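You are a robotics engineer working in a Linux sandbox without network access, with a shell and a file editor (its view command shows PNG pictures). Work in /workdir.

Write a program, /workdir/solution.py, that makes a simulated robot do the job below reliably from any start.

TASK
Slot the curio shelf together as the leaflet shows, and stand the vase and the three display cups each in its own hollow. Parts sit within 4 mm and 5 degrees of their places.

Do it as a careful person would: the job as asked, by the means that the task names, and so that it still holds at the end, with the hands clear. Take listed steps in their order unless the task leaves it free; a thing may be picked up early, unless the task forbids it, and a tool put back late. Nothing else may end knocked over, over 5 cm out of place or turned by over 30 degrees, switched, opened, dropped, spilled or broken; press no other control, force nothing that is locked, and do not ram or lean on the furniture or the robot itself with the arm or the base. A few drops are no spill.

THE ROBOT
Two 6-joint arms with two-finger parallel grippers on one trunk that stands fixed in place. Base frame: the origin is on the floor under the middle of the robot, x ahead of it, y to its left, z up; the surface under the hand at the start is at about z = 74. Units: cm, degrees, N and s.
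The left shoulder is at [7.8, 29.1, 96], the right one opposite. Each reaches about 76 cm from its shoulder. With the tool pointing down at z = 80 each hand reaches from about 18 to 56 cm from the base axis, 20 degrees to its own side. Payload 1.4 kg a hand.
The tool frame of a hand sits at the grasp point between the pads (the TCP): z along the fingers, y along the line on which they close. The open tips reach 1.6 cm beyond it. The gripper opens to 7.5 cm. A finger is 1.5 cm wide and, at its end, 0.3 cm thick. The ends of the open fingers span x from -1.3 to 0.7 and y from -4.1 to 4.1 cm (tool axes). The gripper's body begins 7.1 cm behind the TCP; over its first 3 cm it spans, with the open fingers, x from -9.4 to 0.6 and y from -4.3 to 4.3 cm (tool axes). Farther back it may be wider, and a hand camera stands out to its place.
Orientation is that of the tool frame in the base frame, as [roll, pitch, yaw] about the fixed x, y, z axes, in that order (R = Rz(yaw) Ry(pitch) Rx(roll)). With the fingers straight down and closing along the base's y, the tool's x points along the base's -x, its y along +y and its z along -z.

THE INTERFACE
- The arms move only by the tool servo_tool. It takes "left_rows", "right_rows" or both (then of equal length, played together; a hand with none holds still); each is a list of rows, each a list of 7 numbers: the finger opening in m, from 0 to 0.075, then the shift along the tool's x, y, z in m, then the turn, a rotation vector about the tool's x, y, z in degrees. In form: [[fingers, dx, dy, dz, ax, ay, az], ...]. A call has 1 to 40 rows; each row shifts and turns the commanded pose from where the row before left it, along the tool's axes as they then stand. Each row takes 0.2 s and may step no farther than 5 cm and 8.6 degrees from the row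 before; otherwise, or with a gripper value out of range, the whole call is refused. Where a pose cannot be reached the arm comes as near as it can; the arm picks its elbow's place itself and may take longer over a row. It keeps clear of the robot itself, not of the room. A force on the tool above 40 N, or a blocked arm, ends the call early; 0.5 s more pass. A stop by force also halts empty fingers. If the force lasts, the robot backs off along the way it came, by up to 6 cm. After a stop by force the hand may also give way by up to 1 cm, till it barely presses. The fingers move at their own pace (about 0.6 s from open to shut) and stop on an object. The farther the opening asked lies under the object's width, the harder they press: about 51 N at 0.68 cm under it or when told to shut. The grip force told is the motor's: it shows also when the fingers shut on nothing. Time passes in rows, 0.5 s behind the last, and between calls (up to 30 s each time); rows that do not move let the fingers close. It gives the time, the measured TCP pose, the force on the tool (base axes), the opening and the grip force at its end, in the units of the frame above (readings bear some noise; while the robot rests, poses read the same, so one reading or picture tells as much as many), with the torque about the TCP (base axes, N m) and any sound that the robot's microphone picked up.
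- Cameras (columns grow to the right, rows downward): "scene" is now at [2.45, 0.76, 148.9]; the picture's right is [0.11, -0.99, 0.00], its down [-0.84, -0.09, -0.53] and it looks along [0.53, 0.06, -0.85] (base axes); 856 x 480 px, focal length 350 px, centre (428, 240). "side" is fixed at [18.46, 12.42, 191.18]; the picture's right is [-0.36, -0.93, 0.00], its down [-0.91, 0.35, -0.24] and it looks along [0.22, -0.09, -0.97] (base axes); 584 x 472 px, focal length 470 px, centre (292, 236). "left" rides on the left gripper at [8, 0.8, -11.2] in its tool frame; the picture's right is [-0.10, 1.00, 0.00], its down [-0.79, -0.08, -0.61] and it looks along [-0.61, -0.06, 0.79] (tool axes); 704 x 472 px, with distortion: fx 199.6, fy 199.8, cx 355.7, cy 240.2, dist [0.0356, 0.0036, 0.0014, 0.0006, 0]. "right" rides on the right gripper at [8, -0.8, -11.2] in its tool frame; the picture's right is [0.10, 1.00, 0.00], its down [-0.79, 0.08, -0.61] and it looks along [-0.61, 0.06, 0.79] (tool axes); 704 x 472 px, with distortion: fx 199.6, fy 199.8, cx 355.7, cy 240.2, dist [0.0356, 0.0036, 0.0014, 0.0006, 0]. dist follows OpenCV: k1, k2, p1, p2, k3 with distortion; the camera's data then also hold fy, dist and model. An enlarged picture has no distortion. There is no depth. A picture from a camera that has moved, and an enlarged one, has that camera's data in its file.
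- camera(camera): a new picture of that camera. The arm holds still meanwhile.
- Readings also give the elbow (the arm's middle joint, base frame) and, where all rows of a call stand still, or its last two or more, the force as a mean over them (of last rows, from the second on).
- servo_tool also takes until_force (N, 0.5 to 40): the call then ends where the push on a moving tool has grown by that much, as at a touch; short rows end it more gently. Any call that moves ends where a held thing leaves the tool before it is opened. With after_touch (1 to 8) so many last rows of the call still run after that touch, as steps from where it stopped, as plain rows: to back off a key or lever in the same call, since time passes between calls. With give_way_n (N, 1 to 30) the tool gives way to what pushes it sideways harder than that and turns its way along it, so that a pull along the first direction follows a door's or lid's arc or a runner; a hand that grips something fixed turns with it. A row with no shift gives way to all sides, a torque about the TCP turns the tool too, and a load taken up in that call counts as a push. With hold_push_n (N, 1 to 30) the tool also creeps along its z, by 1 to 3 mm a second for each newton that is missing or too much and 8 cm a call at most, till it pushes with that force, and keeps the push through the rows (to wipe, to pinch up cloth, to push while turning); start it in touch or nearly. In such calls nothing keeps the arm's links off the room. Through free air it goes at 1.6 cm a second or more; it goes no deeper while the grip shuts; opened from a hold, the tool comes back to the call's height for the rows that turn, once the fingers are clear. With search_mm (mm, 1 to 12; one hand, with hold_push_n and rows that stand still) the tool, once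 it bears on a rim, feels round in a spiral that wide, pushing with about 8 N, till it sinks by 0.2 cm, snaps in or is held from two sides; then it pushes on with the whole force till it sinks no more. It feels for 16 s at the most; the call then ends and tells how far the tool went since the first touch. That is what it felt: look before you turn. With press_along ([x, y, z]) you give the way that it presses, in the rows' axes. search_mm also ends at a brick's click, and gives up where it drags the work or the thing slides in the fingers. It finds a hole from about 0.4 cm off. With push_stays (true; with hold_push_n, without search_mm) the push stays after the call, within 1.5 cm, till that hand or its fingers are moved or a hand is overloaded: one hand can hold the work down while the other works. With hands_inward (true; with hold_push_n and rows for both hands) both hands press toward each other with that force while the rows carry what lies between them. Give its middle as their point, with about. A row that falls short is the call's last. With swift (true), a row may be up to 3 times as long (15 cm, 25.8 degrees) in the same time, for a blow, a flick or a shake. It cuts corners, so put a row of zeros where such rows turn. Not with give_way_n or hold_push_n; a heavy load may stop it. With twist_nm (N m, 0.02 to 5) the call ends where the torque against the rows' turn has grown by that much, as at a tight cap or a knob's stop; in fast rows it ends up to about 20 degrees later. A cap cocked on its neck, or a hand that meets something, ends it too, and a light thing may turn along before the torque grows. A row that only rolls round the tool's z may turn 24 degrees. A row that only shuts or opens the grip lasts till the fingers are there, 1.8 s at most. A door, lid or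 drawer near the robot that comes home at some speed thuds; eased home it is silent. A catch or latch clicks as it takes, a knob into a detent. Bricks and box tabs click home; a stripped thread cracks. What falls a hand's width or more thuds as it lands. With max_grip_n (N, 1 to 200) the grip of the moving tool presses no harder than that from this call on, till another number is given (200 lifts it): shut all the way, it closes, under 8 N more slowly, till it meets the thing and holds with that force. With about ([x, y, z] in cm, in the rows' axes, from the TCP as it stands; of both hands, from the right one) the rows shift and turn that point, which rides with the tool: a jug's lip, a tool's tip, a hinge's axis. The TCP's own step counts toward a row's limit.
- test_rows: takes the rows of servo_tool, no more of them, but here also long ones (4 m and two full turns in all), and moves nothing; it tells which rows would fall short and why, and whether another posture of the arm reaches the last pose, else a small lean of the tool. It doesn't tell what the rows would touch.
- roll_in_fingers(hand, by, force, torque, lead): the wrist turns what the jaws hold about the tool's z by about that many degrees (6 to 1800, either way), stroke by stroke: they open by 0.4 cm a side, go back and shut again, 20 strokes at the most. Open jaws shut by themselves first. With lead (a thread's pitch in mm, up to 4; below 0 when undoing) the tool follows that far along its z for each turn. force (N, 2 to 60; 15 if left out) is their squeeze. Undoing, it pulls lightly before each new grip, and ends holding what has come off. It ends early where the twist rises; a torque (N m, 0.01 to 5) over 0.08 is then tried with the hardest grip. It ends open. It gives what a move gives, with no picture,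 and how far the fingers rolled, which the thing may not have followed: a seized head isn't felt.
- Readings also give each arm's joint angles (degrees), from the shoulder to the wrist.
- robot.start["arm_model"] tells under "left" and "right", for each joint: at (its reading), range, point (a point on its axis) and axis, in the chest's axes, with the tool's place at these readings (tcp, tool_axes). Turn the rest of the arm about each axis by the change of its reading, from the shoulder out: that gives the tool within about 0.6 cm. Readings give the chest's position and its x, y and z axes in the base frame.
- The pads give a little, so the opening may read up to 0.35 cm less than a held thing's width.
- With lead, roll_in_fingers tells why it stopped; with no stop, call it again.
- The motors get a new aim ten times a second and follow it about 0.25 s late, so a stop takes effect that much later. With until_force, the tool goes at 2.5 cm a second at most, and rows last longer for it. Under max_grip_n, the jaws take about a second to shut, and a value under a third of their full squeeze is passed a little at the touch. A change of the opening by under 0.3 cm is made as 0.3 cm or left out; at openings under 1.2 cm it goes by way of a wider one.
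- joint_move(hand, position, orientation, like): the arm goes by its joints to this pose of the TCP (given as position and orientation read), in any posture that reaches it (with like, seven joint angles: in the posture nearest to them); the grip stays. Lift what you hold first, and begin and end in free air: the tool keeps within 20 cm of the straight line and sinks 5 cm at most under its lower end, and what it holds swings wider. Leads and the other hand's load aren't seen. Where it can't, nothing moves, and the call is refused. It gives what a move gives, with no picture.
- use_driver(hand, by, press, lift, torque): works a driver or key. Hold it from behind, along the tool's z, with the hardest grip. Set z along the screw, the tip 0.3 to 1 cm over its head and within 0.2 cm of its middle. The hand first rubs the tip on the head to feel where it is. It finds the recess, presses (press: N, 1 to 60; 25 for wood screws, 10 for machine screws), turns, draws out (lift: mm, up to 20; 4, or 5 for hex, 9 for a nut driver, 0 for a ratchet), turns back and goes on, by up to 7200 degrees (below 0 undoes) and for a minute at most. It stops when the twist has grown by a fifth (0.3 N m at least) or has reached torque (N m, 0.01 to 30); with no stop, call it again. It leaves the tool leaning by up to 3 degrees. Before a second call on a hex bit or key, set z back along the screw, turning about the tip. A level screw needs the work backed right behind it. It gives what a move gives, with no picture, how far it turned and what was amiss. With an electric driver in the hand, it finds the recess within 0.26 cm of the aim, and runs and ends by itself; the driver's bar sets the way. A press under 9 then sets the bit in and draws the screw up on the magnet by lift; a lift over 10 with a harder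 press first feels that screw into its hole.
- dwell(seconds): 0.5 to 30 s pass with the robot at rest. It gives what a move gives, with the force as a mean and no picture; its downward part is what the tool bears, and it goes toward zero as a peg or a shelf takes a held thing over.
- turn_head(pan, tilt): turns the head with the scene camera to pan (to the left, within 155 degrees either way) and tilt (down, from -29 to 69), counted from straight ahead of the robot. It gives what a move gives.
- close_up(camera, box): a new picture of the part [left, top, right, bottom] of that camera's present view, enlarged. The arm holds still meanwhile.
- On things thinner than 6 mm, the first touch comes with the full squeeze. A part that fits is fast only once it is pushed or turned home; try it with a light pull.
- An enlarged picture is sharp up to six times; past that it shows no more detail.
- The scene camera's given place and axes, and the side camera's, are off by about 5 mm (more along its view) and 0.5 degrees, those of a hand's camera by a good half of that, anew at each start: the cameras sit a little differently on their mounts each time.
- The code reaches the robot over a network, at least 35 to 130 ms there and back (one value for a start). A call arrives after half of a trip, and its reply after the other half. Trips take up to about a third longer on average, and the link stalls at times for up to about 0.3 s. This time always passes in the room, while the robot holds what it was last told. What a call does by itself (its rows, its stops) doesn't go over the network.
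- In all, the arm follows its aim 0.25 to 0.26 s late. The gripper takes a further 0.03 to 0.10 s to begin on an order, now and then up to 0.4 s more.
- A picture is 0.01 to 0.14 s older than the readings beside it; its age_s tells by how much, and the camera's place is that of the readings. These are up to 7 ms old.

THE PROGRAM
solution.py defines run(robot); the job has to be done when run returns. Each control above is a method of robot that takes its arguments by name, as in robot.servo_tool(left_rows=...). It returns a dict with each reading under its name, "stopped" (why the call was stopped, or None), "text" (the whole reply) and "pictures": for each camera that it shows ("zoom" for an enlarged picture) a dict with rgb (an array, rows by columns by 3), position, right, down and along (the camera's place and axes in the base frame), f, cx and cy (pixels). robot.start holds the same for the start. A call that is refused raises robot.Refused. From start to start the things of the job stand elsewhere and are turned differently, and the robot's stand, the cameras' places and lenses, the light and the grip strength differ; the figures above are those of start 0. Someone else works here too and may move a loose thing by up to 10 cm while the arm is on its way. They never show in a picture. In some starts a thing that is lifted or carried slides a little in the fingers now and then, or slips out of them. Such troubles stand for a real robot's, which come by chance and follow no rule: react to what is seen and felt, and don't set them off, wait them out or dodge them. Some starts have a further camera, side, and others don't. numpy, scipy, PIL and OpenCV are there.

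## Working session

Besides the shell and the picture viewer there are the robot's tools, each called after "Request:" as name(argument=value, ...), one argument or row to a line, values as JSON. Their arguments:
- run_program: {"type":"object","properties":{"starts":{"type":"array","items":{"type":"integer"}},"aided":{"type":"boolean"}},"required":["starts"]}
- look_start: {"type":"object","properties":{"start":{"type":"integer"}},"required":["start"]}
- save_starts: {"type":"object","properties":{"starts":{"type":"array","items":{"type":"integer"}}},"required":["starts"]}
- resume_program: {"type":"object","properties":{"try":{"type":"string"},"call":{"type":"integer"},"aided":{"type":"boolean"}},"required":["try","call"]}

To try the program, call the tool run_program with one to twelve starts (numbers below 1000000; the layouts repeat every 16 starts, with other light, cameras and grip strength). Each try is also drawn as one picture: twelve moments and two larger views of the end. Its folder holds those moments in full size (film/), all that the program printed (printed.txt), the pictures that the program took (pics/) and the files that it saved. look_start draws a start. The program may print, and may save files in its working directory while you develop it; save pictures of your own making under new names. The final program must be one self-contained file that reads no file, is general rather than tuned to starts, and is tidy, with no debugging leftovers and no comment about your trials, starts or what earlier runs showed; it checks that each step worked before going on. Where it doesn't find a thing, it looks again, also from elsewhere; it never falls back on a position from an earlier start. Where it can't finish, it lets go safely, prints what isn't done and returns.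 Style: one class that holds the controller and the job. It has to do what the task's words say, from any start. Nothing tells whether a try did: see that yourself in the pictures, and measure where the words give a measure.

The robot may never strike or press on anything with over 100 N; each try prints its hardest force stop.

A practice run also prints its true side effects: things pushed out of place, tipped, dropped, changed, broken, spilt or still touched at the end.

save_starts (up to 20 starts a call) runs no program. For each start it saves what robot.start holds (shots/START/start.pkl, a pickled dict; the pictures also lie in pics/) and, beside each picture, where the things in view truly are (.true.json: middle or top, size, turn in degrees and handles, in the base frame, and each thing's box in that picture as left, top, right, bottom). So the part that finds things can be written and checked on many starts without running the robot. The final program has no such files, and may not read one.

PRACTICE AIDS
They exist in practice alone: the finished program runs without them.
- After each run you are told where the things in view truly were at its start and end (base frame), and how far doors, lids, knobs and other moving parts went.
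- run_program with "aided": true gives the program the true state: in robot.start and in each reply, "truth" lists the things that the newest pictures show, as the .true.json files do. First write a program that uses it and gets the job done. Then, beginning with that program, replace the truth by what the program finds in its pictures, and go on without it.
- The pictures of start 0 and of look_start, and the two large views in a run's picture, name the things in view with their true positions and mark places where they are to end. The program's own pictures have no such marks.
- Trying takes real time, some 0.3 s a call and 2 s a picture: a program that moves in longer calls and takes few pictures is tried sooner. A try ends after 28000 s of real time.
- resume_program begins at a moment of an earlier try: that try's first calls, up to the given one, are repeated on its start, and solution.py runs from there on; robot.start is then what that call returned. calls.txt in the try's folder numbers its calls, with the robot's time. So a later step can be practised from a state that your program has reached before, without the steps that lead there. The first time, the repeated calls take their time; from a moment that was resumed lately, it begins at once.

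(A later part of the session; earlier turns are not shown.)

```bash
cd /workdir; cat src/e_world.py
```

```text
# ---------------------------------------------------------------------------- the job

RESTING = spread((0.1, 0.1, 0), (0, 0, 0.3))
NUDGED = spread((0.5, 0.5, 0), (0, 0, 3))
SHIFTED = spread((1, 1, 0), (0, 0, 4))
STILL = spread((0.05, 0.05, 0), (0, 0, 0.1))
LYING = spread((0.25, 0.25, 0), (0, 0, 0.8))
SEATED = spread((0.05, 0.05, 0.03), 0.4)
UNSEATED = spread(0.4, 3)
HELD = spread((0.2, 0.15, 0.2), (0.7, 1.5, 0.7))
PINCHED = spread((0.02, 0.05, 0.02), (0.15, 1.5, 0.15))
SLIPPERY = spread((0.2, 0, 0.2), 0)
SWUNG = spread((0.02, 0.25, 0.02), (0, 5, 0))
SLID = spread((0.6, 0.1, 0.6), (0.5, 6, 0.5))
HEAD_PLAY = spread(0.15, 0.12)
HAND_PLAY = spread(0.2, 0.4)
# What lies between the readings and the true hand: the joints' offsets, their sag under
# load, the arm's place on the chest, and a twist that holds near the present pose only.
BIAS_DOUBT = block_diag(np.diag(np.square([0.7, 1.2, 1.5, 2.5, 2, 2, 0, 0.01, 0.015, 0.04, 0.04, 0,
                                           0.6, 0.6, 0.6])), HAND_PLAY)
FOUND = 0.5
HAND_OVER_COST = 2.0
HANDY = np.array([38, 0])
MOST_TRIES = 7
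# Where a hand passes as it takes or places a part: so far up, and so far back along its fingers.
TAKING = [(0, 0), (0, 2.5), (0, 5.5), (5, 6), (2, 0), (4, 0)]
PLACING = [(0, 0), (0, 2.5), (0, 5), (2, 0), (4, 0), (6, 0)]
# Where a part is aimed from try to try. One that lands on the rim skids away from the robot.
LEADS = [(-0.1, 0), (-0.4, 0), (-0.25, 0.15), (-0.25, -0.15), (0.15, 0)]
VANTAGES = np.array([(10, 10, 68, 82, 90, -35), (45, -20, 100, 82, 90, 0), (10, -20, 100, 82, 90, 35.0)])
WORK_AREA = np.array(list(product((17, 88), (-48, 62), (TABLE,))), float)
TABLE_GRID = np.stack(np.meshgrid(np.arange(12, 96.0), np.arange(-50, 70.0), TABLE,
                                  indexing="ij"), -1)[:, :, 0]


class Trouble(Exception):
    """A step didn't go as planned."""


class CurioShelfJob:
    """Keeps a model of the table in step with the cameras and builds the shelf in it."""

    def __init__(self, robot):
        self.robot = robot
        self.reading = robot.start
        self.rng = np.random.default_rng(0)
        self.chest = frame(np.transpose(self.reading["chest axes"]), self.reading["chest position"])
        self.local, self.parent = {}, {}
        self.lenses = {side: make_view(f"{side} camera", robot.start["pictures"][side])
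                       for side in SIDES}
        self.arms = {side: self.new_arm(side) for side in SIDES}
        for side in SIDES:
            self.update_hand(side)
            self.put(f"{side} camera", CAMERA_MOUNTS[side], side)
        self.room = [block((-100, -200, 0), (200, 200, TABLE))] + placed(self.chest, CHEST_SOLIDS)
        self.bare = None
        self.built = {}
        self.strays = {}
        self.misses = 0

    # ------------------------------------------------------------------ the model

    def put(self, name, local, parent=None):
        self.local[name], self.parent[name] = local, parent

    def chain(self, name):
        return [name] + self.chain(self.parent[name]) if name else []

    def pose(self, name):
        return self.pose(self.parent[name]) @ self.local[name] if name else SAME

    def pivot(self, name):
        """The frame in which a frame's twists are told: its origin with its parent's axes."""
        return self.pose(self.parent[name]) @ shift(*self.local[name][:3, 3])

    def attach(self, name, parent):
        self.put(name, inv(self.pose(parent)) @ self.pose(name), parent)

    def forget(self, name):
        for other in self.family(name):
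            del self.local[other], self.parent[other]

    def parts(self):
        return [name for name in self.local if name in SHAPES]

    def family(self, name):
        """The part and all that stands in it or on it."""
        return [other for other in self.parts() if name in self.chain(other)]

    def cargo(self, side):
        """Points of what a hand holds, in its frame."""
        return np.vstack([np.empty((0, 3))] + [carry(self.local[name], SHAPES[name].cloud)
                                               for name in self.family(side)])

    def solids(self, without=()):
        return [s for name in self.parts() if name not in without
                for s in placed(self.pose(name), SHAPES[name].solids)]

    def arm_solids(self, side, with_camera=True):
        arm, hand = self.arms[side], self.pose(side)
        solids = placed(hand, hand_solids(self.reading[f"{side}_width"]) + CAMERA_SOLIDS * with_camera)
        links = self.stand(side) @ arm_frames(arm.sign, arm.joints + arm.bias[:6])
        return (solids + placed(links[1], LINK_SOLIDS) + placed(links[3], WRIST_SOLIDS)
                + placed(links[2] @ turn(Y, -ELBOW_BEND), LINK_SOLIDS))

    def blinds(self, camera, without=()):
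        """All that can stand in this camera's way."""
        return self.solids(without) + self.room[1:2] + [
            s for side in SIDES for s in self.arm_solids(side, self.parent[camera] != side)]

    # ------------------------------------------------------------------ fitting to pictures

    def visible_edges(self, view, names):
        """For each part, well spaced points and directions of the edges that the view shows."""
        camera, found = self.pose(view.camera), {}
        for name in names:
            relative = inv(camera) @ self.pose(name)
            points, directions = outline(SHAPES[name], inv(relative)[:3, 3], view.f)
            seen = carry(relative, points)
            spots = pixels(view, seen)
            framed = np.flatnonzero((seen[:, 2] > 2) & ((spots > 4) & (spots < view.size - 5)).all(1))
            kept = framed[np.unique((spots[framed] // 5) @ [1, 4096], return_index=True)[1]]
            found[name] = points[kept], directions[kept]
        spots = [carry(self.pose(name), found[name][0]) for name in names]
        behind = hidden(camera[:3, 3], np.vstack([np.empty((0, 3))] + spots), self.blinds(view.camera))
        masks = np.split(~behind, np.cumsum([len(s) for s in spots]))
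        return {name: (found[name][0][m], found[name][1][m])
                for name, m in zip(names, masks) if m.sum() > 2}

    def moves(self, name, part, view):
        """1 if moving the frame `name` moves the part in the view, -1 if it moves the camera."""
        return (name in self.chain(part)) - (name in self.chain(view.camera))

    def subjects(self, view, names):
        """The parts that these frames move in the view; the leaflet is no landmark."""
        return [part for part in self.parts() if any(self.moves(name, part, view) for name in names)
                and (part != "leaflet" or part in names)]

    def match_edges(self, views, names, reach):
        """Where the pictures have edges near those of the parts that these frames move."""
        matches = []
        for view in views:
            for part, (points, directions) in self.visible_edges(view, self.subjects(view, names)).items():
                relative = inv(self.pose(view.camera)) @ self.pose(part)
                spots, normals = image_normals(view, relative, points, directions)
                offsets, weights = edge_candidates(view, spots, normals, reach)
                matches.append((view, part, points, norm(directions, axis=1), normals,
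                                dot(spots, normals)[:, None] + offsets, weights))
        return matches

    def fit(self, views, priors, reaches=(6, 3, 2)):
        """Moves the frames in `priors`, as far as their covariances allow, till the model's
        edges lie on the pictured ones. Gives each part's count of met and of expected edge
        points, and each frame's remaining covariance."""
        names, start = list(priors), dict(self.local)
        slots = {name: slice(6 * k, 6 * k + 6) for k, name in enumerate(names)}
        firmness = block_diag(*[inv(priors[name]) for name in names])
        for reach in reaches:
            matches = self.match_edges(views, names, reach)
            for scale in np.maximum(reach * np.array([0.6, 0.45, 0.35]), 0.8):
                drift = np.concatenate([offset(start[n], self.local[n]) for n in names])
                normal, pull, hits = firmness.copy(), -firmness @ drift, {}
                for view, part, points, shares, normals, places, weights in matches:
                    camera, world = self.pose(view.camera), carry(self.pose(part), points)
                    seen = carry(inv(camera), world)
                    misses = places - dot(pixels(view, seen), normals)[:, None]
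                    met = ((weights > 0.15) & (np.abs(misses) < 1.3)).any(1)
                    hits[part] = hits.get(part, 0) + np.array([shares[met].sum(), shares.sum()])
                    weights = weights / (1 + (misses / scale) ** 2) ** 2 / (2 * scale) ** 2
                    miss = np.take_along_axis(misses, weights.argmax(1)[:, None], 1)[:, 0]
                    slope = rotate(camera, view.f / seen[:, 2:] * np.c_[
                        normals, -dot(normals, seen[:, :2]) / seen[:, 2]])
                    columns, rows = [], []
                    for name in filter(lambda n: self.moves(n, part, view), names):
                        back = inv(self.pivot(name))
                        push = self.moves(name, part, view) * rotate(back, slope)
                        rows += [push, np.cross(carry(back, world), push)]
                        columns += range(slots[name].start, slots[name].stop)
                    rows = np.hstack(rows)
                    weighted = rows.T * shares * weights.max(1)
                    normal[np.ix_(columns, columns)] += weighted @ rows
                    pull[columns] += weighted @ miss
                for name, step in zip(names, np.linalg.solve(normal, pull).reshape(-1, 6)):
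                    self.local[name] = nudged(self.local[name], step)
        covariance = inv(normal)
        return SimpleNamespace(hits=hits, covariance={n: covariance[s, s] for n, s in slots.items()})

    @staticmethod
    def agreement(result, names=None):
        """The share of the expected edge points that a fit has met."""
        met, expected = sum((h for n, h in result.hits.items() if names is None or n in names),
                            np.zeros(2))
        return met / (expected + 10)

    def best_fit(self, views, priors, name, starts):
        """Fits from each of these local poses of one frame and keeps the outcome that meets
        the most of what the frame moves."""
        before, outcomes = dict(self.local), []
        judged = self.subjects(views[0], [name])
        for start in starts:
            self.local = {**before, name: start}
            result = self.fit(views, priors)
            outcomes.append((self.agreement(result, judged), self.local, result))
        _, self.local, result = max(outcomes, key=lambda outcome: outcome[0])
        return result

    def guesses(self, view, name, covariance, count=2):
        """Local poses of a frame, within the covariance, at which the view's edges fit well."""
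        edges = self.visible_edges(view, self.subjects(view, [name]))
        if not edges:
            return []
        relative = {p: inv(self.pivot(name)) @ self.pose(p) for p in edges}
        points = np.vstack([carry(relative[p], e[0]) for p, e in edges.items()])
        directions = np.vstack([rotate(relative[p], e[1]) for p, e in edges.items()])
        some = self.rng.permutation(len(points))[:200]
        motions = edge_search(view, inv(self.pose(view.camera)) @ self.pivot(name),
                              points[some], directions[some], covariance, self.rng)[:count]
        motions = inv(motions) if name in self.chain(view.camera) else motions
        return list(nudged(self.local[name], untwist(motions)))

    def refit(self, views, priors, name, result, doubt, lead):
        """Searches for a part within this doubt, and moves it if that beats a fit by `lead`."""
        before = self.local
        starts = [start for view in views for start in self.guesses(view, name, doubt)]
        found = self.best_fit(views, priors, name, starts) if starts else result
        if self.agreement(found, [name]) > self.agreement(result, [name]) + lead:
            return found
        self.local = before
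        return result

    # ------------------------------------------------------------------ finding things

    def zoom(self, camera, box):
        reply = self.robot.close_up(camera=camera, box=[float(v) for v in box])
        return reply["pictures"]["zoom"]

    def picture(self, camera, points, most):
        """A new view from a camera, enlarged up to `most` times around these points."""
        lens = self.lenses[camera]
        spots = np.clip(self.spots(lens, points), 0, lens.size)
        low, high = spots.min(0), spots.max(0)
        span = lens.size * np.clip(1.25 * ((high - low) / lens.size).max(), 1 / most, 1)
        corner = np.clip((low + high - span) / 2, 0, lens.size - span)
        return make_view(lens.camera, self.zoom(camera, [*corner, *(corner + span)]))

    def panorama(self):
        """The work area, put together from four enlarged pictures of the head's camera."""
        whole = self.lenses["scene"]
        corners = pixels(whole, carry(inv(self.pose("scene")), WORK_AREA))
        low, high = np.maximum(corners.min(0), 0), np.minimum(corners.max(0), whole.size)
        gain = (1.96 * whole.size / (high - low)).min()
        span = whole.size / gain
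        rgb = np.zeros((*(gain * (high - low)).astype(int)[::-1], 3), np.uint8)
        focal, centre = gain * whole.f, gain * (whole.centre + 0.5 - low)
        for corner in product(*zip(low, np.maximum(high - span, 0))):
            tile = self.zoom("scene", [*corner, *(corner + span)])
            ratio = focal / tile["f"]
            offset = centre - 0.5 - ratio * (np.array([tile["cx"], tile["cy"]]) - 0.5)
            cv2.warpAffine(tile["rgb"], np.c_[ratio * np.eye(2), offset], rgb.shape[1::-1], rgb,
                           cv2.INTER_LINEAR, cv2.BORDER_TRANSPARENT)
        return make_view("scene", {"rgb": rgb, "f": focal, "cx": centre[0], "cy": centre[1]})

    def spots(self, view, points):
        return pixels(view, carry(inv(self.pose(view.camera)), points))

    def table_tints(self, view):
        """The view's tints, measured against those of the bare table."""
        tint, ground = tints(view.rgb), TABLE_GRID[18:50, 35:90].reshape(-1, 3)
        spots = self.spots(view, ground)
        bare = ((spots > 0) & (spots < view.size)).all(1) & ~hidden(
            self.pose(view.camera)[:3, 3], ground, self.blinds(view.camera))
        samples = lookup(tint, spots[bare] if bare.any() else spots)
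        return tint - np.median(samples[samples[:, 2] >= np.median(samples[:, 2])], 0)

    def map_table(self, view, tint):
        """Finds the wall at the table's left edge, and the spots where the top is bare."""
        across = np.arange(30, 70, 0.25)
        strip = np.stack(np.broadcast_arrays(np.arange(30, 80.0)[:, None], across, TABLE), -1)
        lightness = np.median(lookup(tint, self.spots(view, strip))[..., 2], axis=0)
        wall = across[np.argmax(lightness[:-4] - lightness[4:]) + 2] + 0.5
        self.room[2:] = [block((-100, wall, 0), (200, wall + 50, 200))]
        bare = likeness(lookup(tint, self.spots(view, TABLE_GRID)), "table") > 0.15
        self.bare = np.uint8(bare & (TABLE_GRID[..., 1] < wall))

    def covered(self, view, without):
        """The view's pixels that known things or the robot fill."""
        camera = self.pose(view.camera)
        grid = np.stack(np.meshgrid(*[np.arange(3, n, 6) for n in view.size]), -1)
        far = 200 * np.dstack([(grid - view.centre) / view.f, np.ones(grid.shape[:2])])
        mask = hidden(camera[:3, 3], carry(camera, far.reshape(-1, 3)),
                      self.blinds(view.camera, without))
        return cv2.resize(np.uint8(mask.reshape(grid.shape[:2])), view.size) > 0

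    def colour_candidates(self, name, view, tint):
        """The resting poses on the table at which the view best has the part's colour."""
        shape, own = SHAPES[name], self.family(name)
        covered = self.covered(view, own)
        like = likeness(tint, shape.colour) + 0.5 * (name == "rack") * likeness(tint, "red wood")
        like[covered] = 0
        like[[0, -1]] = like[:, [0, -1]] = 0
        nearby = cv2.dilate(like, np.ones((21, 21)))
        like[covered] = 0.25
        found, apart = [], max(2.5, 0.6 * shape.half[1])
        for rest, yaws in rests(name):
            ground = TABLE_GRID.reshape(-1, 3)
            ground = ground[lookup(nearby, self.spots(view, ground + rest[:3, 3])) > 0.3]
            ground = ground[clearance(ground + rest[:3, 3], self.solids(own) + self.room[2:], 3) > 2]
            poses = np.concatenate([shift(*ground.T) @ (turn(Z, yaw) @ rest) for yaw in yaws])
            scores = np.concatenate([
                lookup(like, self.spots(view, carry(some, shape.inside))).mean(1)
                - 0.7 * lookup(like, self.spots(view, carry(some, shape.outside))).mean(1)
                for some in np.split(poses, len(yaws))])
            for _ in range(3):
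                if len(scores) and scores.max() > 0.12:
                    found.append((scores.max(), poses[scores.argmax()]))
                    scores[norm(poses[:, :3, 3] - found[-1][1][:3, 3], axis=1) < apart] = 0
        return [pose for score, pose in found if score > 0.6 * max(s for s, _ in found)]

    def search(self, view, name, poses, covariance):
        """Fits a loose part from around these poses, either way round; gives the agreement."""
        starts = []
        for pose, turned in product(poses, [SAME, HALF_TURN] if name in ONE_WAY else [SAME]):
            self.put(name, pose @ turned)
            starts += self.guesses(view, name, covariance)
        return self.agreement(self.best_fit([view], {name: NUDGED}, name, starts)) if starts else 0

    def find(self, name, view, tint):
        """Looks for a part on the table and adds it to the model."""
        poses = self.colour_candidates(name, view, tint)
        if self.search(view, name, poses, SHIFTED) < FOUND and poses:
            self.forget(name)

    def find_rack(self, view, tint):
        """Finds the rack with its uprights, of which the tall one may be in any seat."""
        def fill(tall_seat):
            for k, name in enumerate(UPRIGHTS, 1 + tall_seat):
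                self.put(name, rack_seats(name)[k % len(UPRIGHTS)], "rack")
            return self.agreement(self.fit([view], {"rack": RESTING}, (3,)))

        poses = self.colour_candidates("rack", view, tint)
        if poses:
            self.put("rack", poses[0])
            fill(0)
            self.search(view, "rack", [p @ turn(Z, a) for p in poses for a in (0, 90)], SHIFTED)
            if fill(max(range(len(UPRIGHTS)), key=fill)) < FOUND:
                self.forget("rack")

    def seats_for(self, name):
        """The empty seats in which a part could be: the step if it is one, base and pose."""
        seats = [(step, "plinth", seat(step)) for step in range(len(STEPS))
                 if step not in self.built and name in parts_for(step) and set(STEPS[step][3]) <= set(self.built)]
        if name in UPRIGHTS and "rack" in self.local:
            standing = [self.local[n][:2, 3] for n in self.family("rack") if n not in ("rack", name)]
            seats += [(None, "rack", pose) for pose in rack_seats(name)
                      if all(norm(pose[:2, 3] - other) > 2 for other in standing)]
        return seats

    def find_stray(self, name, view, tint):
        """Looks for a lost part in the seats, near where it was last, and on the table."""
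        outcomes = []

        def keep(step, bonus):
            result = self.fit([view], {name: self.prior(name)})
            outcomes.append((self.agreement(result) + bonus, step, self.local[name], self.parent[name]))

        last = self.strays.pop(name)
        for step, base, pose in self.seats_for(name):
            self.put(name, pose, base)
            keep(step, 0.05)
        poses = self.colour_candidates(name, view, tint)
        if self.search(view, name, poses, SHIFTED):
            keep(None, 0.05)
        self.strays[name] = last
        self.put(name, last)
        self.best_fit([view], {name: UNSEATED}, name, [last] + self.guesses(view, name, 5 * UNSEATED, 4))
        keep(None, -0.05)
        share, step, local, parent = max(outcomes, key=lambda outcome: outcome[0])
        self.put(name, local, parent)
        if share < FOUND + 0.05:
            self.forget(name)
        elif step is not None:
            self.built[step] = name
            del self.strays[name]

    def find_missing(self, view, tint):
        """Adds to the model whatever it lacks and the view shows."""
        for name in ["leaflet", "plinth"] + BOARDS + ["rack"] + VESSELS + UPRIGHTS:
            if name in self.local:
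                continue
            if name in self.strays:
                self.find_stray(name, view, tint)
            elif name == "rack":
                self.find_rack(view, tint)
            elif name not in UPRIGHTS:
                self.find(name, view, tint)

    def loose(self):
        return [name for name in self.parts() if self.parent[name] is None]

    def belied(self, result, name):
        """Whether the pictures should show enough of a part, and don't."""
        met, expected = result.hits.get(name, (0, 0))
        return expected > 20 and met < 0.4 * expected

    def lose(self, name):
        """Drops a part and all on it from the model, keeping in mind where each was last."""
        self.strays.update({n: self.pose(n) for n in self.family(name) if n in GRIPS})
        self.forget(name)
        self.built = {step: part for step, part in self.built.items() if part in self.local}

    def follow_moved(self, view, tint):
        """Finds anew the things on the table that were moved, and drops what has gone."""
        def check():
            return self.fit([view], {"scene": HEAD_PLAY, **{n: self.prior(n) for n in self.parts()}})

        result = check()
        for name in self.loose():
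            before, share = dict(self.local), self.agreement(result, self.family(name))
            if share < 0.65 and name not in self.strays:
                turns = range(0, 360, 90) if name == "rack" else [0]
                poses = [pose @ turn(Z, a) for pose in self.colour_candidates(name, view, tint) for a in turns]
                if self.search(view, name, poses + [self.local[name]], SHIFTED) < max(share + 0.15, FOUND):
                    self.local = before
        result = check()
        bearing = [self.built[k] for step in self.built for k in STEPS[step][3]]
        for name in self.parts():
            if name in GRIPS and name not in bearing and self.parent[name] not in SIDES:
                if self.belied(result, name) or name in self.built.values() and self.unseated(view, name):
                    self.lose(name)

    def unseated(self, view, name):
        """Whether a view shows a built part clearly off its seat."""
        before, priors = dict(self.local), {name: UNSEATED / 9}
        result = self.fit([view], {name: SEATED})
        if self.agreement(result) < 0.6:
            self.refit([view], priors, name, result, 3 * UNSEATED, 0.2)
        after, self.local = self.local, before
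        return norm(offset(before[name], after[name])[:3]) > 0.4

    def survey(self, view):
        """Brings the model in line with a view from the head, and places that camera better."""
        tint = self.table_tints(view)
        self.map_table(view, tint)
        known = set(self.parts())
        if known:
            self.follow_moved(view, tint)
        for _ in range(2):
            self.find_missing(view, tint)
            lying = [name for name in self.loose() if name not in self.strays]
            result = self.fit([view], {"scene": self.scene_doubt, **dict.fromkeys(lying, NUDGED)}, (4, 2, 2))
            for name in [name for name in lying if name not in known]:
                if name in ONE_WAY or self.agreement(result, self.family(name)) < 0.7:
                    self.search(view, name, [self.local[name]], SHIFTED)
        self.scene_doubt = result.covariance["scene"]
        self.map_table(view, tint)
```

```bash
cd /workdir; cat src/b_shapes.py
```

```text
# ---------------------------------------------------------------------------- the kit

EDGE_STEP = 0.1
TENON = 1.4
THICKNESS = 1.2
ROUNDING = np.array([0.02, 0.05, 0.07])
HOLLOW_DEPTH = 0.3
HALF_TURN = turn(Z, 180)

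# Mean and spread of redness, blueness and lightness, as logarithms against the table top.
COLOURS = {
    "table": ((0, 0, 0), (0.05, 0.04, 0.45)),
    "dark wood": ((0.22, -0.13, -1.1), (0.1, 0.1, 0.4)),
    "red wood": ((0.47, -0.4, -0.8), (0.13, 0.16, 0.5)),
    "pale wood": ((0.04, -0.25, -0.15), (0.08, 0.12, 0.5)),
    "white": ((-0.03, 0.1, 0.2), (0.05, 0.05, 0.25)),
    "blue": ((-0.25, 0.55, -0.9), (0.2, 0.3, 0.7)),
    "yellow": ((0.22, -0.9, -0.65), (0.13, 0.35, 0.7)),
    "red": ((0.9, -0.4, -1.1), (0.3, 0.3, 0.7)),
}


def solid(corners):
    """A convex solid: its planes, and a ball around it."""
    corners = np.asarray(corners, float)
    centre = corners.mean(0)
    planes = np.unique(ConvexHull(corners).equations.round(5), axis=0)
    return planes, centre, norm(corners - centre, axis=1).max()


def block(low, high):
    return solid(list(product(*zip(low, high))))


def placed(pose, solids):
    back = inv(pose)
    return [(planes @ back, carry(pose, centre)[0], radius) for planes, centre, radius in solids]


def clearance(points, solids, enough=np.inf):
    """The distance of each point to the nearest solid, told up to `enough`."""
    flat = points.reshape(-1, 3)
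    gap = np.full(len(flat), float(enough))
    for planes, centre, radius in solids:
        near = np.flatnonzero(dot(flat - centre, flat - centre) < (radius + enough) ** 2)
        outside = (planes[:, :3] @ flat[near].T + planes[:, 3:]).max(0)
        gap[near] = np.minimum(gap[near], outside)
    return gap.reshape(points.shape[:-1])


def hidden(eye, points, solids):
    """Which of the points lie clearly behind a solid, seen from the eye."""
    rays = unit(points - eye)
    points = points - 0.3 * rays
    behind = np.zeros(len(points), bool)
    for planes, centre, radius in solids:
        tangent = np.sqrt(max(dot(centre - eye, centre - eye) - radius ** 2, 0)) or -np.inf
        near = np.flatnonzero(rays @ (centre - eye) > tangent)
        start = planes[:, :3] @ eye + planes[:, 3] + 0.03
        change = (points[near] - eye) @ planes[:, :3].T + 1e-9
        crossing = -start / change
        enters = np.where(change < 0, crossing, 0).max(1, initial=0)
        behind[near] |= enters < np.where(change > 0, crossing, 1).min(1, initial=1)
    return behind


def edge(start, end, faces, widths=(9, 9)):
    """Samples of an edge: point, direction, the two faces' normals and their widths.

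    The direction's length is the sample's weight; the few of a short edge count for more."""
    start, end = np.array(start, float), np.array(end, float)
    way, length = unit(end - start), norm(end - start)
    along = np.arange(0.12, length - 0.1, EDGE_STEP)[:, None]
    weight = np.clip(np.sqrt(3 / length), 0.5, 2)
    return np.c_[start + along * way, np.tile(np.r_[weight * way, *faces, *widths], (len(along), 1))]


def ring(centre, radius, normal):
    angle = np.arange(0, 2 * np.pi, EDGE_STEP / radius)[:, None]
    spokes = np.cos(angle) * Y + np.sin(angle) * np.cross(normal, Y)
    return np.c_[centre + radius * spokes, np.cross(normal, spokes),
                 np.tile(np.r_[normal, normal, 9, 9], (len(angle), 1))]


def border(corners, normal):
    return [edge(a, b, (normal, normal)) for a, b in zip(corners, np.roll(corners, 1, 0))]


def slab(size, colour, slots=(), hollow=None, feet=0):
    """A board or block, with slots at these places along it and a hollow (place, radius)."""
    half, axes, edges = np.array(size) / 2, np.eye(3), []
    body = half - feet / 2 * Z
    for k, s, t in product(range(3), (-1, 1), (-1, 1)):
        i, j = (k + 1) % 3, (k + 2) % 3
        middle, reach = half - body + body * (s * axes[i] + t * axes[j]), body * axes[k]
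        edges.append(edge(middle - reach, middle + reach, (s * axes[i], t * axes[j]),
                          (size[j], size[i])))
    mouth = np.array([[-1, -1, 0], [1, -1, 0], [1, 1, 0], [-1, 1, 0]]) * [0.65, 1.65, 0]
    for x, side in product(slots, (1,) if feet else (1, -1)):
        edges += border(mouth + [x, 0, side * half[2]], side * Z)
    if hollow:
        edges.append(ring(np.array([hollow[0], 0, half[2]]), hollow[1], Z))
    rim = [(x, y, 1) for x in np.linspace(-1, 1, 6) for y in (-1, 1)] + [(-1, 0, 1), (1, 0, 1)]
    return SimpleNamespace(
        half=half, colour=colour, edges=np.vstack(edges), solids=[block(-half, half)],
        inside=np.vstack([rim * (half - [0.7, 0.7, 0.3]), rim * half * [0.8, 0.65, 0.7]]),
        outside=rim * (half + [1.3, 1.3, -0.3]),
        cloud=np.vstack([rim * half, rim * half * [1, 1, -1]]))


def upright(body, holes):
    """A plate with rounded edges and a chamfered tenon at each end."""
    shoulder, edges, solids = body / 2, [], [block((-0.6, -2.9, -body / 2), (0.6, 2.9, body / 2))]
    neck, tip = shoulder + TENON - 0.3, shoulder + TENON
    face, side, end = np.array([0.6, 2.9, shoulder]) - ROUNDING
    for s in (-1, 1):
        edges += [ring(np.array([0.6 * s, 0, z]), 1.1, s * X) for z in holes]
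        edges += [edge((face * s, side * t, -end), (face * s, side * t, end),
                       (s * X, t * Y), (5.8, 1.2)) for t in (-1, 1)]
    for s, up in product((-1, 1), (-1, 1)):
        z0, z1, z2 = up * end, up * neck, up * tip
        bevel_x, bevel_y = unit(1.2 * s * X + up * Z), unit(1.2 * s * Y + up * Z)
        edges += [
            edge((-face, side * s, z0), (face, side * s, z0), (s * Y, up * Z), (body, 1.3)),
            edge((0.35 * s, -1.35, z2), (0.35 * s, 1.35, z2), (bevel_x, up * Z), (0.2, 0.2)),
            edge((-0.35, 1.35 * s, z2), (0.35, 1.35 * s, z2), (bevel_y, up * Z), (0.2, 0.2)),
            edge((0.6 * s, -1.6, z1), (0.6 * s, 1.6, z1), (bevel_x, s * X), (0.2, 0.2))]
        for t in (-1, 1):
            x, faces = face * t, (t * X, s * Y)
            edges += [edge((x, 1.6 * s, z0), (x, side * s, z0), (t * X, up * Z), (body, 1.2)),
                      edge((x, 1.6 * s, z0), (x, 1.6 * s, z1), faces, (3.2, 1.2)),
                      edge((x, 1.6 * s, z1), (0.35 * t, 1.35 * s, z2),
                           (unit(1.2 * t * X + up * Z), bevel_y), (0.2, 0.2))]
    corners = np.array(list(product((-1, 1), repeat=3)))
    solids.append(solid(np.vstack([corners * [0.6, 1.6, neck], corners * [0.35, 1.35, tip]])))
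    rim = [(0, y, z) for z in np.linspace(-1, 1, 4) for y in (-1, 1)]
    half = np.array([0.6, 2.9, tip])
    return SimpleNamespace(
        half=half, colour="red wood", edges=np.vstack(edges), solids=solids,
        inside=np.vstack([rim * np.array([0, 2.2, shoulder - 0.6]), [Z * neck, -Z * neck]]),
        outside=rim * (half + 1.3),
        cloud=np.vstack([corners * [0.6, 2.9, shoulder], corners * [0.4, 1.4, tip], rim * half * 0.6]))


def vessel(profile, colour, waist=None):
    """A round thing from its (radius, height) profile; convex above and below the waist."""
    profile = np.array(profile, float) - [0, np.max(profile, 0)[1] / 2]
    arc = np.r_[0, np.cumsum(norm(np.diff(profile, axis=0), axis=1))]
    fine = np.stack([np.interp(np.arange(0, arc[-1], 0.04), arc, p) for p in profile.T], 1)
    slope = unit(np.gradient(cv2.GaussianBlur(fine, (1, 7), 0, borderType=cv2.BORDER_REPLICATE),
                             axis=0))

    def spun(section, count):
        turns = turn(Z, np.linspace(0, 360, count + 1))
        return rotate(turns, np.insert(section, 1, 0, axis=1))

    pieces = [profile[1:-1]] if waist is None else [profile[1:waist + 1], profile[waist:-1]]
    radius, top = profile.max(0)
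    return SimpleNamespace(
        half=np.array([radius, radius, top]), colour=colour, edges=None,
        surface=np.concatenate([spun(fine, 90), spun(slope[:, ::-1] * [1, -1], 90)], -1),
        solids=[solid(spun(np.r_[p[:-1:2], p[-1:]], 10).reshape(-1, 3)) for p in pieces],
        inside=spun(profile[2:-1:2] * [0.55, 0.9], 4)[1:].reshape(-1, 3),
        outside=spun(np.array([[radius + 1.6, 0]]), 8)[1:].reshape(-1, 3),
        cloud=spun(profile[1:-1:2], 8)[1:].reshape(-1, 3))


def leaflet():
    """The folded card that stands behind the plinth."""
    half = np.array([21.1, 9.65, 13.05])
    face = np.array([[-1, -1, -1], [1, -1, -1], [1, 0.58, 1], [-1, 0.58, 1]]) * half
    rim = np.vstack([np.linspace(a, b, 6) for a, b in zip(face, np.roll(face, 1, 0))])
    middle = face.mean(0)
    return SimpleNamespace(
        half=half, colour="white", edges=np.vstack(border(face, unit(Z - 1.7 * Y))),
        solids=[solid(np.vstack([face, face[:2] * [1, -1, 1]]))], cloud=rim,
        inside=middle + (rim - middle) * 0.96, outside=middle + (rim - middle) * 1.06)


CUP = [(1.1, 0), (1.34, 0), (1.36, 0.21), (1.6, 0.32), (1.96, 0.61), (2.22, 1.04), (2.34, 1.6),
       (2.4, 2.3), (2.52, 2.62), (2.56, 2.78), (2.46, 2.88), (2.33, 2.92), (2.18, 2.85), (2.08, 2.63)]
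VASE = [(1.3, 0), (1.65, 0), (1.75, 0.4), (2.07, 1.71), (2.41, 3.1), (2.48, 4.7), (2.2, 5.7),
        (1.05, 7.3), (1.02, 8.2), (1.03, 9.0), (1.33, 9.46), (1.26, 9.6), (1.0, 9.6)]
POSTS = [f"short upright {k}" for k in range(1, 6)]
UPRIGHTS = POSTS + ["tall upright"]
BOARDS = ["long board", "medium board", "short board"]
VESSELS = ["blue cup", "yellow cup", "red cup", "vase"]
ONE_WAY = ["plinth", "long board", "medium board"]
SHAPES = {
    "leaflet": leaflet(),
    "plinth": slab((33, 11, 2.6), "dark wood", (-13.5, 0.5, 13.5), (7, 2), feet=0.6),
    "rack": slab((18, 17, 2), "pale wood"),
    "long board": slab((23, 5.8, 1.2), "red wood", (-9.5, -5.2, 4.8, 9.5), (-0.2, 1.75)),
    "medium board": slab((18, 5.8, 1.2), "red wood", (-7, 1, 7), (-3.3, 1.75)),
    "short board": slab((15, 5.8, 1.2), "red wood", (-5, 5), (0, 1.75)),
    "tall upright": upright(13.2, (-3.3, 3.3)),
    **dict.fromkeys(POSTS, upright(6, (0,))),
    **{f"{colour} cup": vessel(CUP, colour) for colour in ("blue", "yellow", "red")},
    "vase": vessel(VASE, "white", waist=7),
}

# The leaflet's steps: the part, where its underside's middle goes in the plinth's frame,
# and the steps on which it rests.
STEPS = [
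    ("short upright", -13.5, -0.1, ()), ("short upright", 0.5, -0.1, ()),
    ("tall upright", 13.5, -0.1, ()),
    ("medium board", -6.5, 7.3, (0, 1)),
    ("blue cup", -9.8, 8.5 - HOLLOW_DEPTH, (3,)), ("vase", 7, 0.9, ()),
    ("short upright", -5.5, 7.1, (3,)),
    ("long board", 4, 14.5, (2, 6)),
    ("yellow cup", 3.8, 15.7 - HOLLOW_DEPTH, (7,)),
    ("short upright", -1.2, 14.3, (7,)), ("short upright", 8.8, 14.3, (7,)),
    ("short board", 3.8, 21.7, (9, 10)),
    ("red cup", 3.8, 22.9 - HOLLOW_DEPTH, (11,)),
]


def parts_for(step):
    return POSTS if STEPS[step][0] == "short upright" else [STEPS[step][0]]


def seat(step):
    """The pose of a step's part in the plinth's frame."""
    return shift(STEPS[step][1], 0, STEPS[step][2] + SHAPES[parts_for(step)[0]].half[2])


def rack_seats(name):
    return shift(*np.transpose(list(product((-6, 0, 6), (-4.8, 4.8)))), 1 - TENON + SHAPES[name].half[2])


def feet(name):
    """The points of a part that have to meet their slots, tenons or hollow."""
    length, _, half = SHAPES[name].half
    aside = X * (length - 2) if name in BOARDS else Y * 1.6 * (name in UPRIGHTS)
    return np.array([aside, -aside]) - half * Z


def rests(name):
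    """The ways in which a part can rest on the table: its pose there and the yaws to try."""
    half = SHAPES[name].half
    standing, lying = shift(z=half[2]), shift(z=half[0]) @ turn(Y, 90)
    if name == "leaflet":
        return [(standing, range(-124, -54, 2))]
    if name == "vase":
        return [(standing, [0]), (lying, range(0, 360, 15))]
    if name in VESSELS:
        return [(standing, [0])]
    return [(lying if name in UPRIGHTS else standing, range(0, 180, 5))]


def safe_rests(name):
    """The poses in which a part can be set down on the table, the steadiest first."""
    rest = rests(name)[0][0]
    if name in VESSELS:
        return [rest]
    on_edge = shift(z=SHAPES[name].half[1]) @ turn(X, [90, -90])
    return [rest, rest @ (HALF_TURN if name in UPRIGHTS else turn(X, 180)), *on_edge]


# The hand in the tool's frame: one finger with its pad at y = 0, the body and the camera.
FINGERTIP = 1.6
FINGER = np.array([(-0.9, 0, 1.6), (0.7, 0, 1.6), (-0.9, 0.3, 1.6), (0.7, 0.3, 1.6),
                   (-10.2, 0, -5.6), (0.9, 0, -5.6), (-10.2, 2.3, -5.6), (0.9, 2.3, -5.6),
                   (-9.4, 0, -7.1), (0.6, 2.3, -7.1), (0.6, 0, -7.1), (-9.4, 2.3, -7.1)])
FINGER_SOLIDS = {side: [solid(FINGER * [1, side, 1])] for side in (-1, 1)}
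HAND_SOLIDS = [block((-9.4, -4.3, -10.1), (0.6, 4.3, -7.1)),
               block((-7.6, -3.3, -19), (-1, 3.3, -10))]
CAMERA_SOLIDS = [block((7.3, -2, -13.8), (10.3, 2, -10.8)), block((-1, -1.3, -13.5), (8, 1.3, -11.5))]
LINK_SOLIDS = [block((-3.5, -3.5, -3), (3.5, 3.5, UPPER_ARM + 3))]
WRIST_SOLIDS = [block((-10, -3.3, 4), (3, 3.3, 10.6))]
CHEST_SOLIDS = [block((-15, -41, -10), (15.8, 41, -6.3))]


# Balls that fill the hand: their centres, the side to which each opens, and their radii.
FINGER_BALLS = [(-0.7, 1.45, 0.15), (0.5, 1.45, 0.15), (-2, 0, 0.35), (0.4, 0, 0.35),
                (-4, -2.3, 0.65), (-1.8, -2.3, 0.65), (0.2, -2.3, 0.65), (-6.6, -4, 0.9),
                (-0.1, -4, 0.9)] + [(x, -5.9, 1.15) for x in (-9, -6, -3, -0.3)]
BALL_CENTRES, BALL_SIDES, BALL_RADII = np.hsplit(np.array(
    [(x, side * r, z, side, r) for x, z, r in FINGER_BALLS for side in (-1, 1)]
    + [(x, y, -8.6, 0, 1.7) for x in (-7.8, -4.4, -1) for y in (-2.7, 0, 2.7)]
    + [(-4.3, 0, -13, 0, 3.5), (1, 0, -12.5, 0, 1.3), (4.5, 0, -12.5, 0, 1.3),
       (8.8, -0.7, -12.3, 0, 1.5), (8.8, 0.7, -12.3, 0, 1.5)]), [3, 4])
WRIST_BALLS = np.array([(0, 0, WRIST_LINK), (-6.5, 0, WRIST_LINK)])
ARM_RADII = np.r_[BALL_RADII[:, 0], np.full(7, 4.3)]
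ARM_MARGINS = np.r_[0.5 + 0.13 * norm(BALL_CENTRES - FINGERTIP * Z, axis=1), np.full(7, 3.5)]
WIDE_OPEN = 7.5


def hand_balls(opening):
    return BALL_CENTRES + np.multiply.outer(opening, BALL_SIDES * Y / 2)


def hand_solids(opening):
    return HAND_SOLIDS + [s for side, finger in FINGER_SOLIDS.items()
                          for s in placed(shift(y=side * opening / 2), finger)]


def symmetries(name):
    """The turns that leave a part looking the same."""
    if name in VESSELS:
        return turn(Z, np.arange(0, 360, 20))
    if name in UPRIGHTS:
        return np.array([SAME, HALF_TURN, turn(X, 180), turn(Y, 180)])
    return np.array([SAME] if name in ONE_WAY else [SAME, HALF_TURN])


def grips(turns, points, yaws, tilts, beyond, width, opening, cost=0.0):
    """Grips from above on the part turned in these ways, with the fingertips reaching
    `beyond` each point. A positive tilt lowers the side of the hand that has the camera."""
    found = []
    for turned, point, yaw, tilt in product(turns, points, yaws, tilts):
        corner = 0 if beyond else 0.8 * abs(np.sin(tilt * DEGREE))
        pose = (turned @ shift(*(point + corner * Z)) @ turn(Z, yaw) @ turn(Y, 180 - tilt)
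                @ shift(0.1 + 0.2 * beyond, 0, beyond - FINGERTIP))
        found.append(SimpleNamespace(pose=pose, width=width, opening=opening, cost=(
            cost + ((tilt - 12) / 50) ** 2 + (point[0] / 9) ** 2)))
    return found


def regripped(grip, pose):
    return SimpleNamespace(**{**vars(grip), "pose": pose})


def grips_for(name):
    """The tool poses, in the part's frame, in which a hand can hold it."""
    length, _, top = SHAPES[name].half
    flat, round_about = range(-35, 41, 10), range(0, 360, 20)
    if name in BOARDS:
        wall = 1.85 if name == "short board" else 1.35
        return (grips([SAME], [(x, 0, -0.4) for x in (-4, -2, 0, 2, 4)], (0, 180), flat, 0,
                      5.8, WIDE_OPEN)
                + grips(turn(X, [90, -90]), [(x, 0, 1.6) for x in (-2.5, 0, 2.5)], (0, 180),
                        range(-30, 46, 15), 1.3, THICKNESS, 3.6)
                + grips([SAME, HALF_TURN], [(length - wall / 2, 0, -0.3)], (90, 270),
                        range(5, 46, 10), 0, wall, wall + 0.9, cost=2))
    if name in UPRIGHTS:
        turns = symmetries(name)
        return (grips(turns, [(0, 0, top - 2.3)], (90,), range(-30, 81, 10), 1.2, THICKNESS, 3.6)
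                + grips(turns @ turn(Y, 90), [(x, 0, -0.4) for x in (2.6 - top, 0, top - 2.6)], (0,),
                        flat, 0, 5.8, WIDE_OPEN, cost=1))
    if name == "vase":
        return grips([SAME], [(0, 0, top - 0.3)], round_about, range(-20, 81, 10), 0.9, 2.6, 5)
    return grips([SAME], [(0, 0, top - 0.2)], round_about, range(-20, 79, 7), 1.2, 5.1, 7)


def clashes(givers, takers):
    """For each pair of grips on one part, the cost of the two hands' nearness."""
    def gaps(holders, others):
        ways = np.array([g.pose for g in others])[:, None] @ shift(z=[0, -2.5, -5])
        balls = carry(ways, hand_balls([[g.opening] for g in others]))
        return np.array([(clearance(balls, placed(g.pose, hand_solids(g.opening) + CAMERA_SOLIDS), 6)
                          - BALL_RADII.T).min((1, 2)) for g in holders])

    gap = np.minimum(gaps(givers, takers), gaps(takers, givers).T)
    return np.where(gap > 0.9, 2 * np.maximum(1 - gap / 3, 0), np.inf)


GRIPS = {name: grips_for(name) for name in BOARDS + UPRIGHTS + VESSELS}
```

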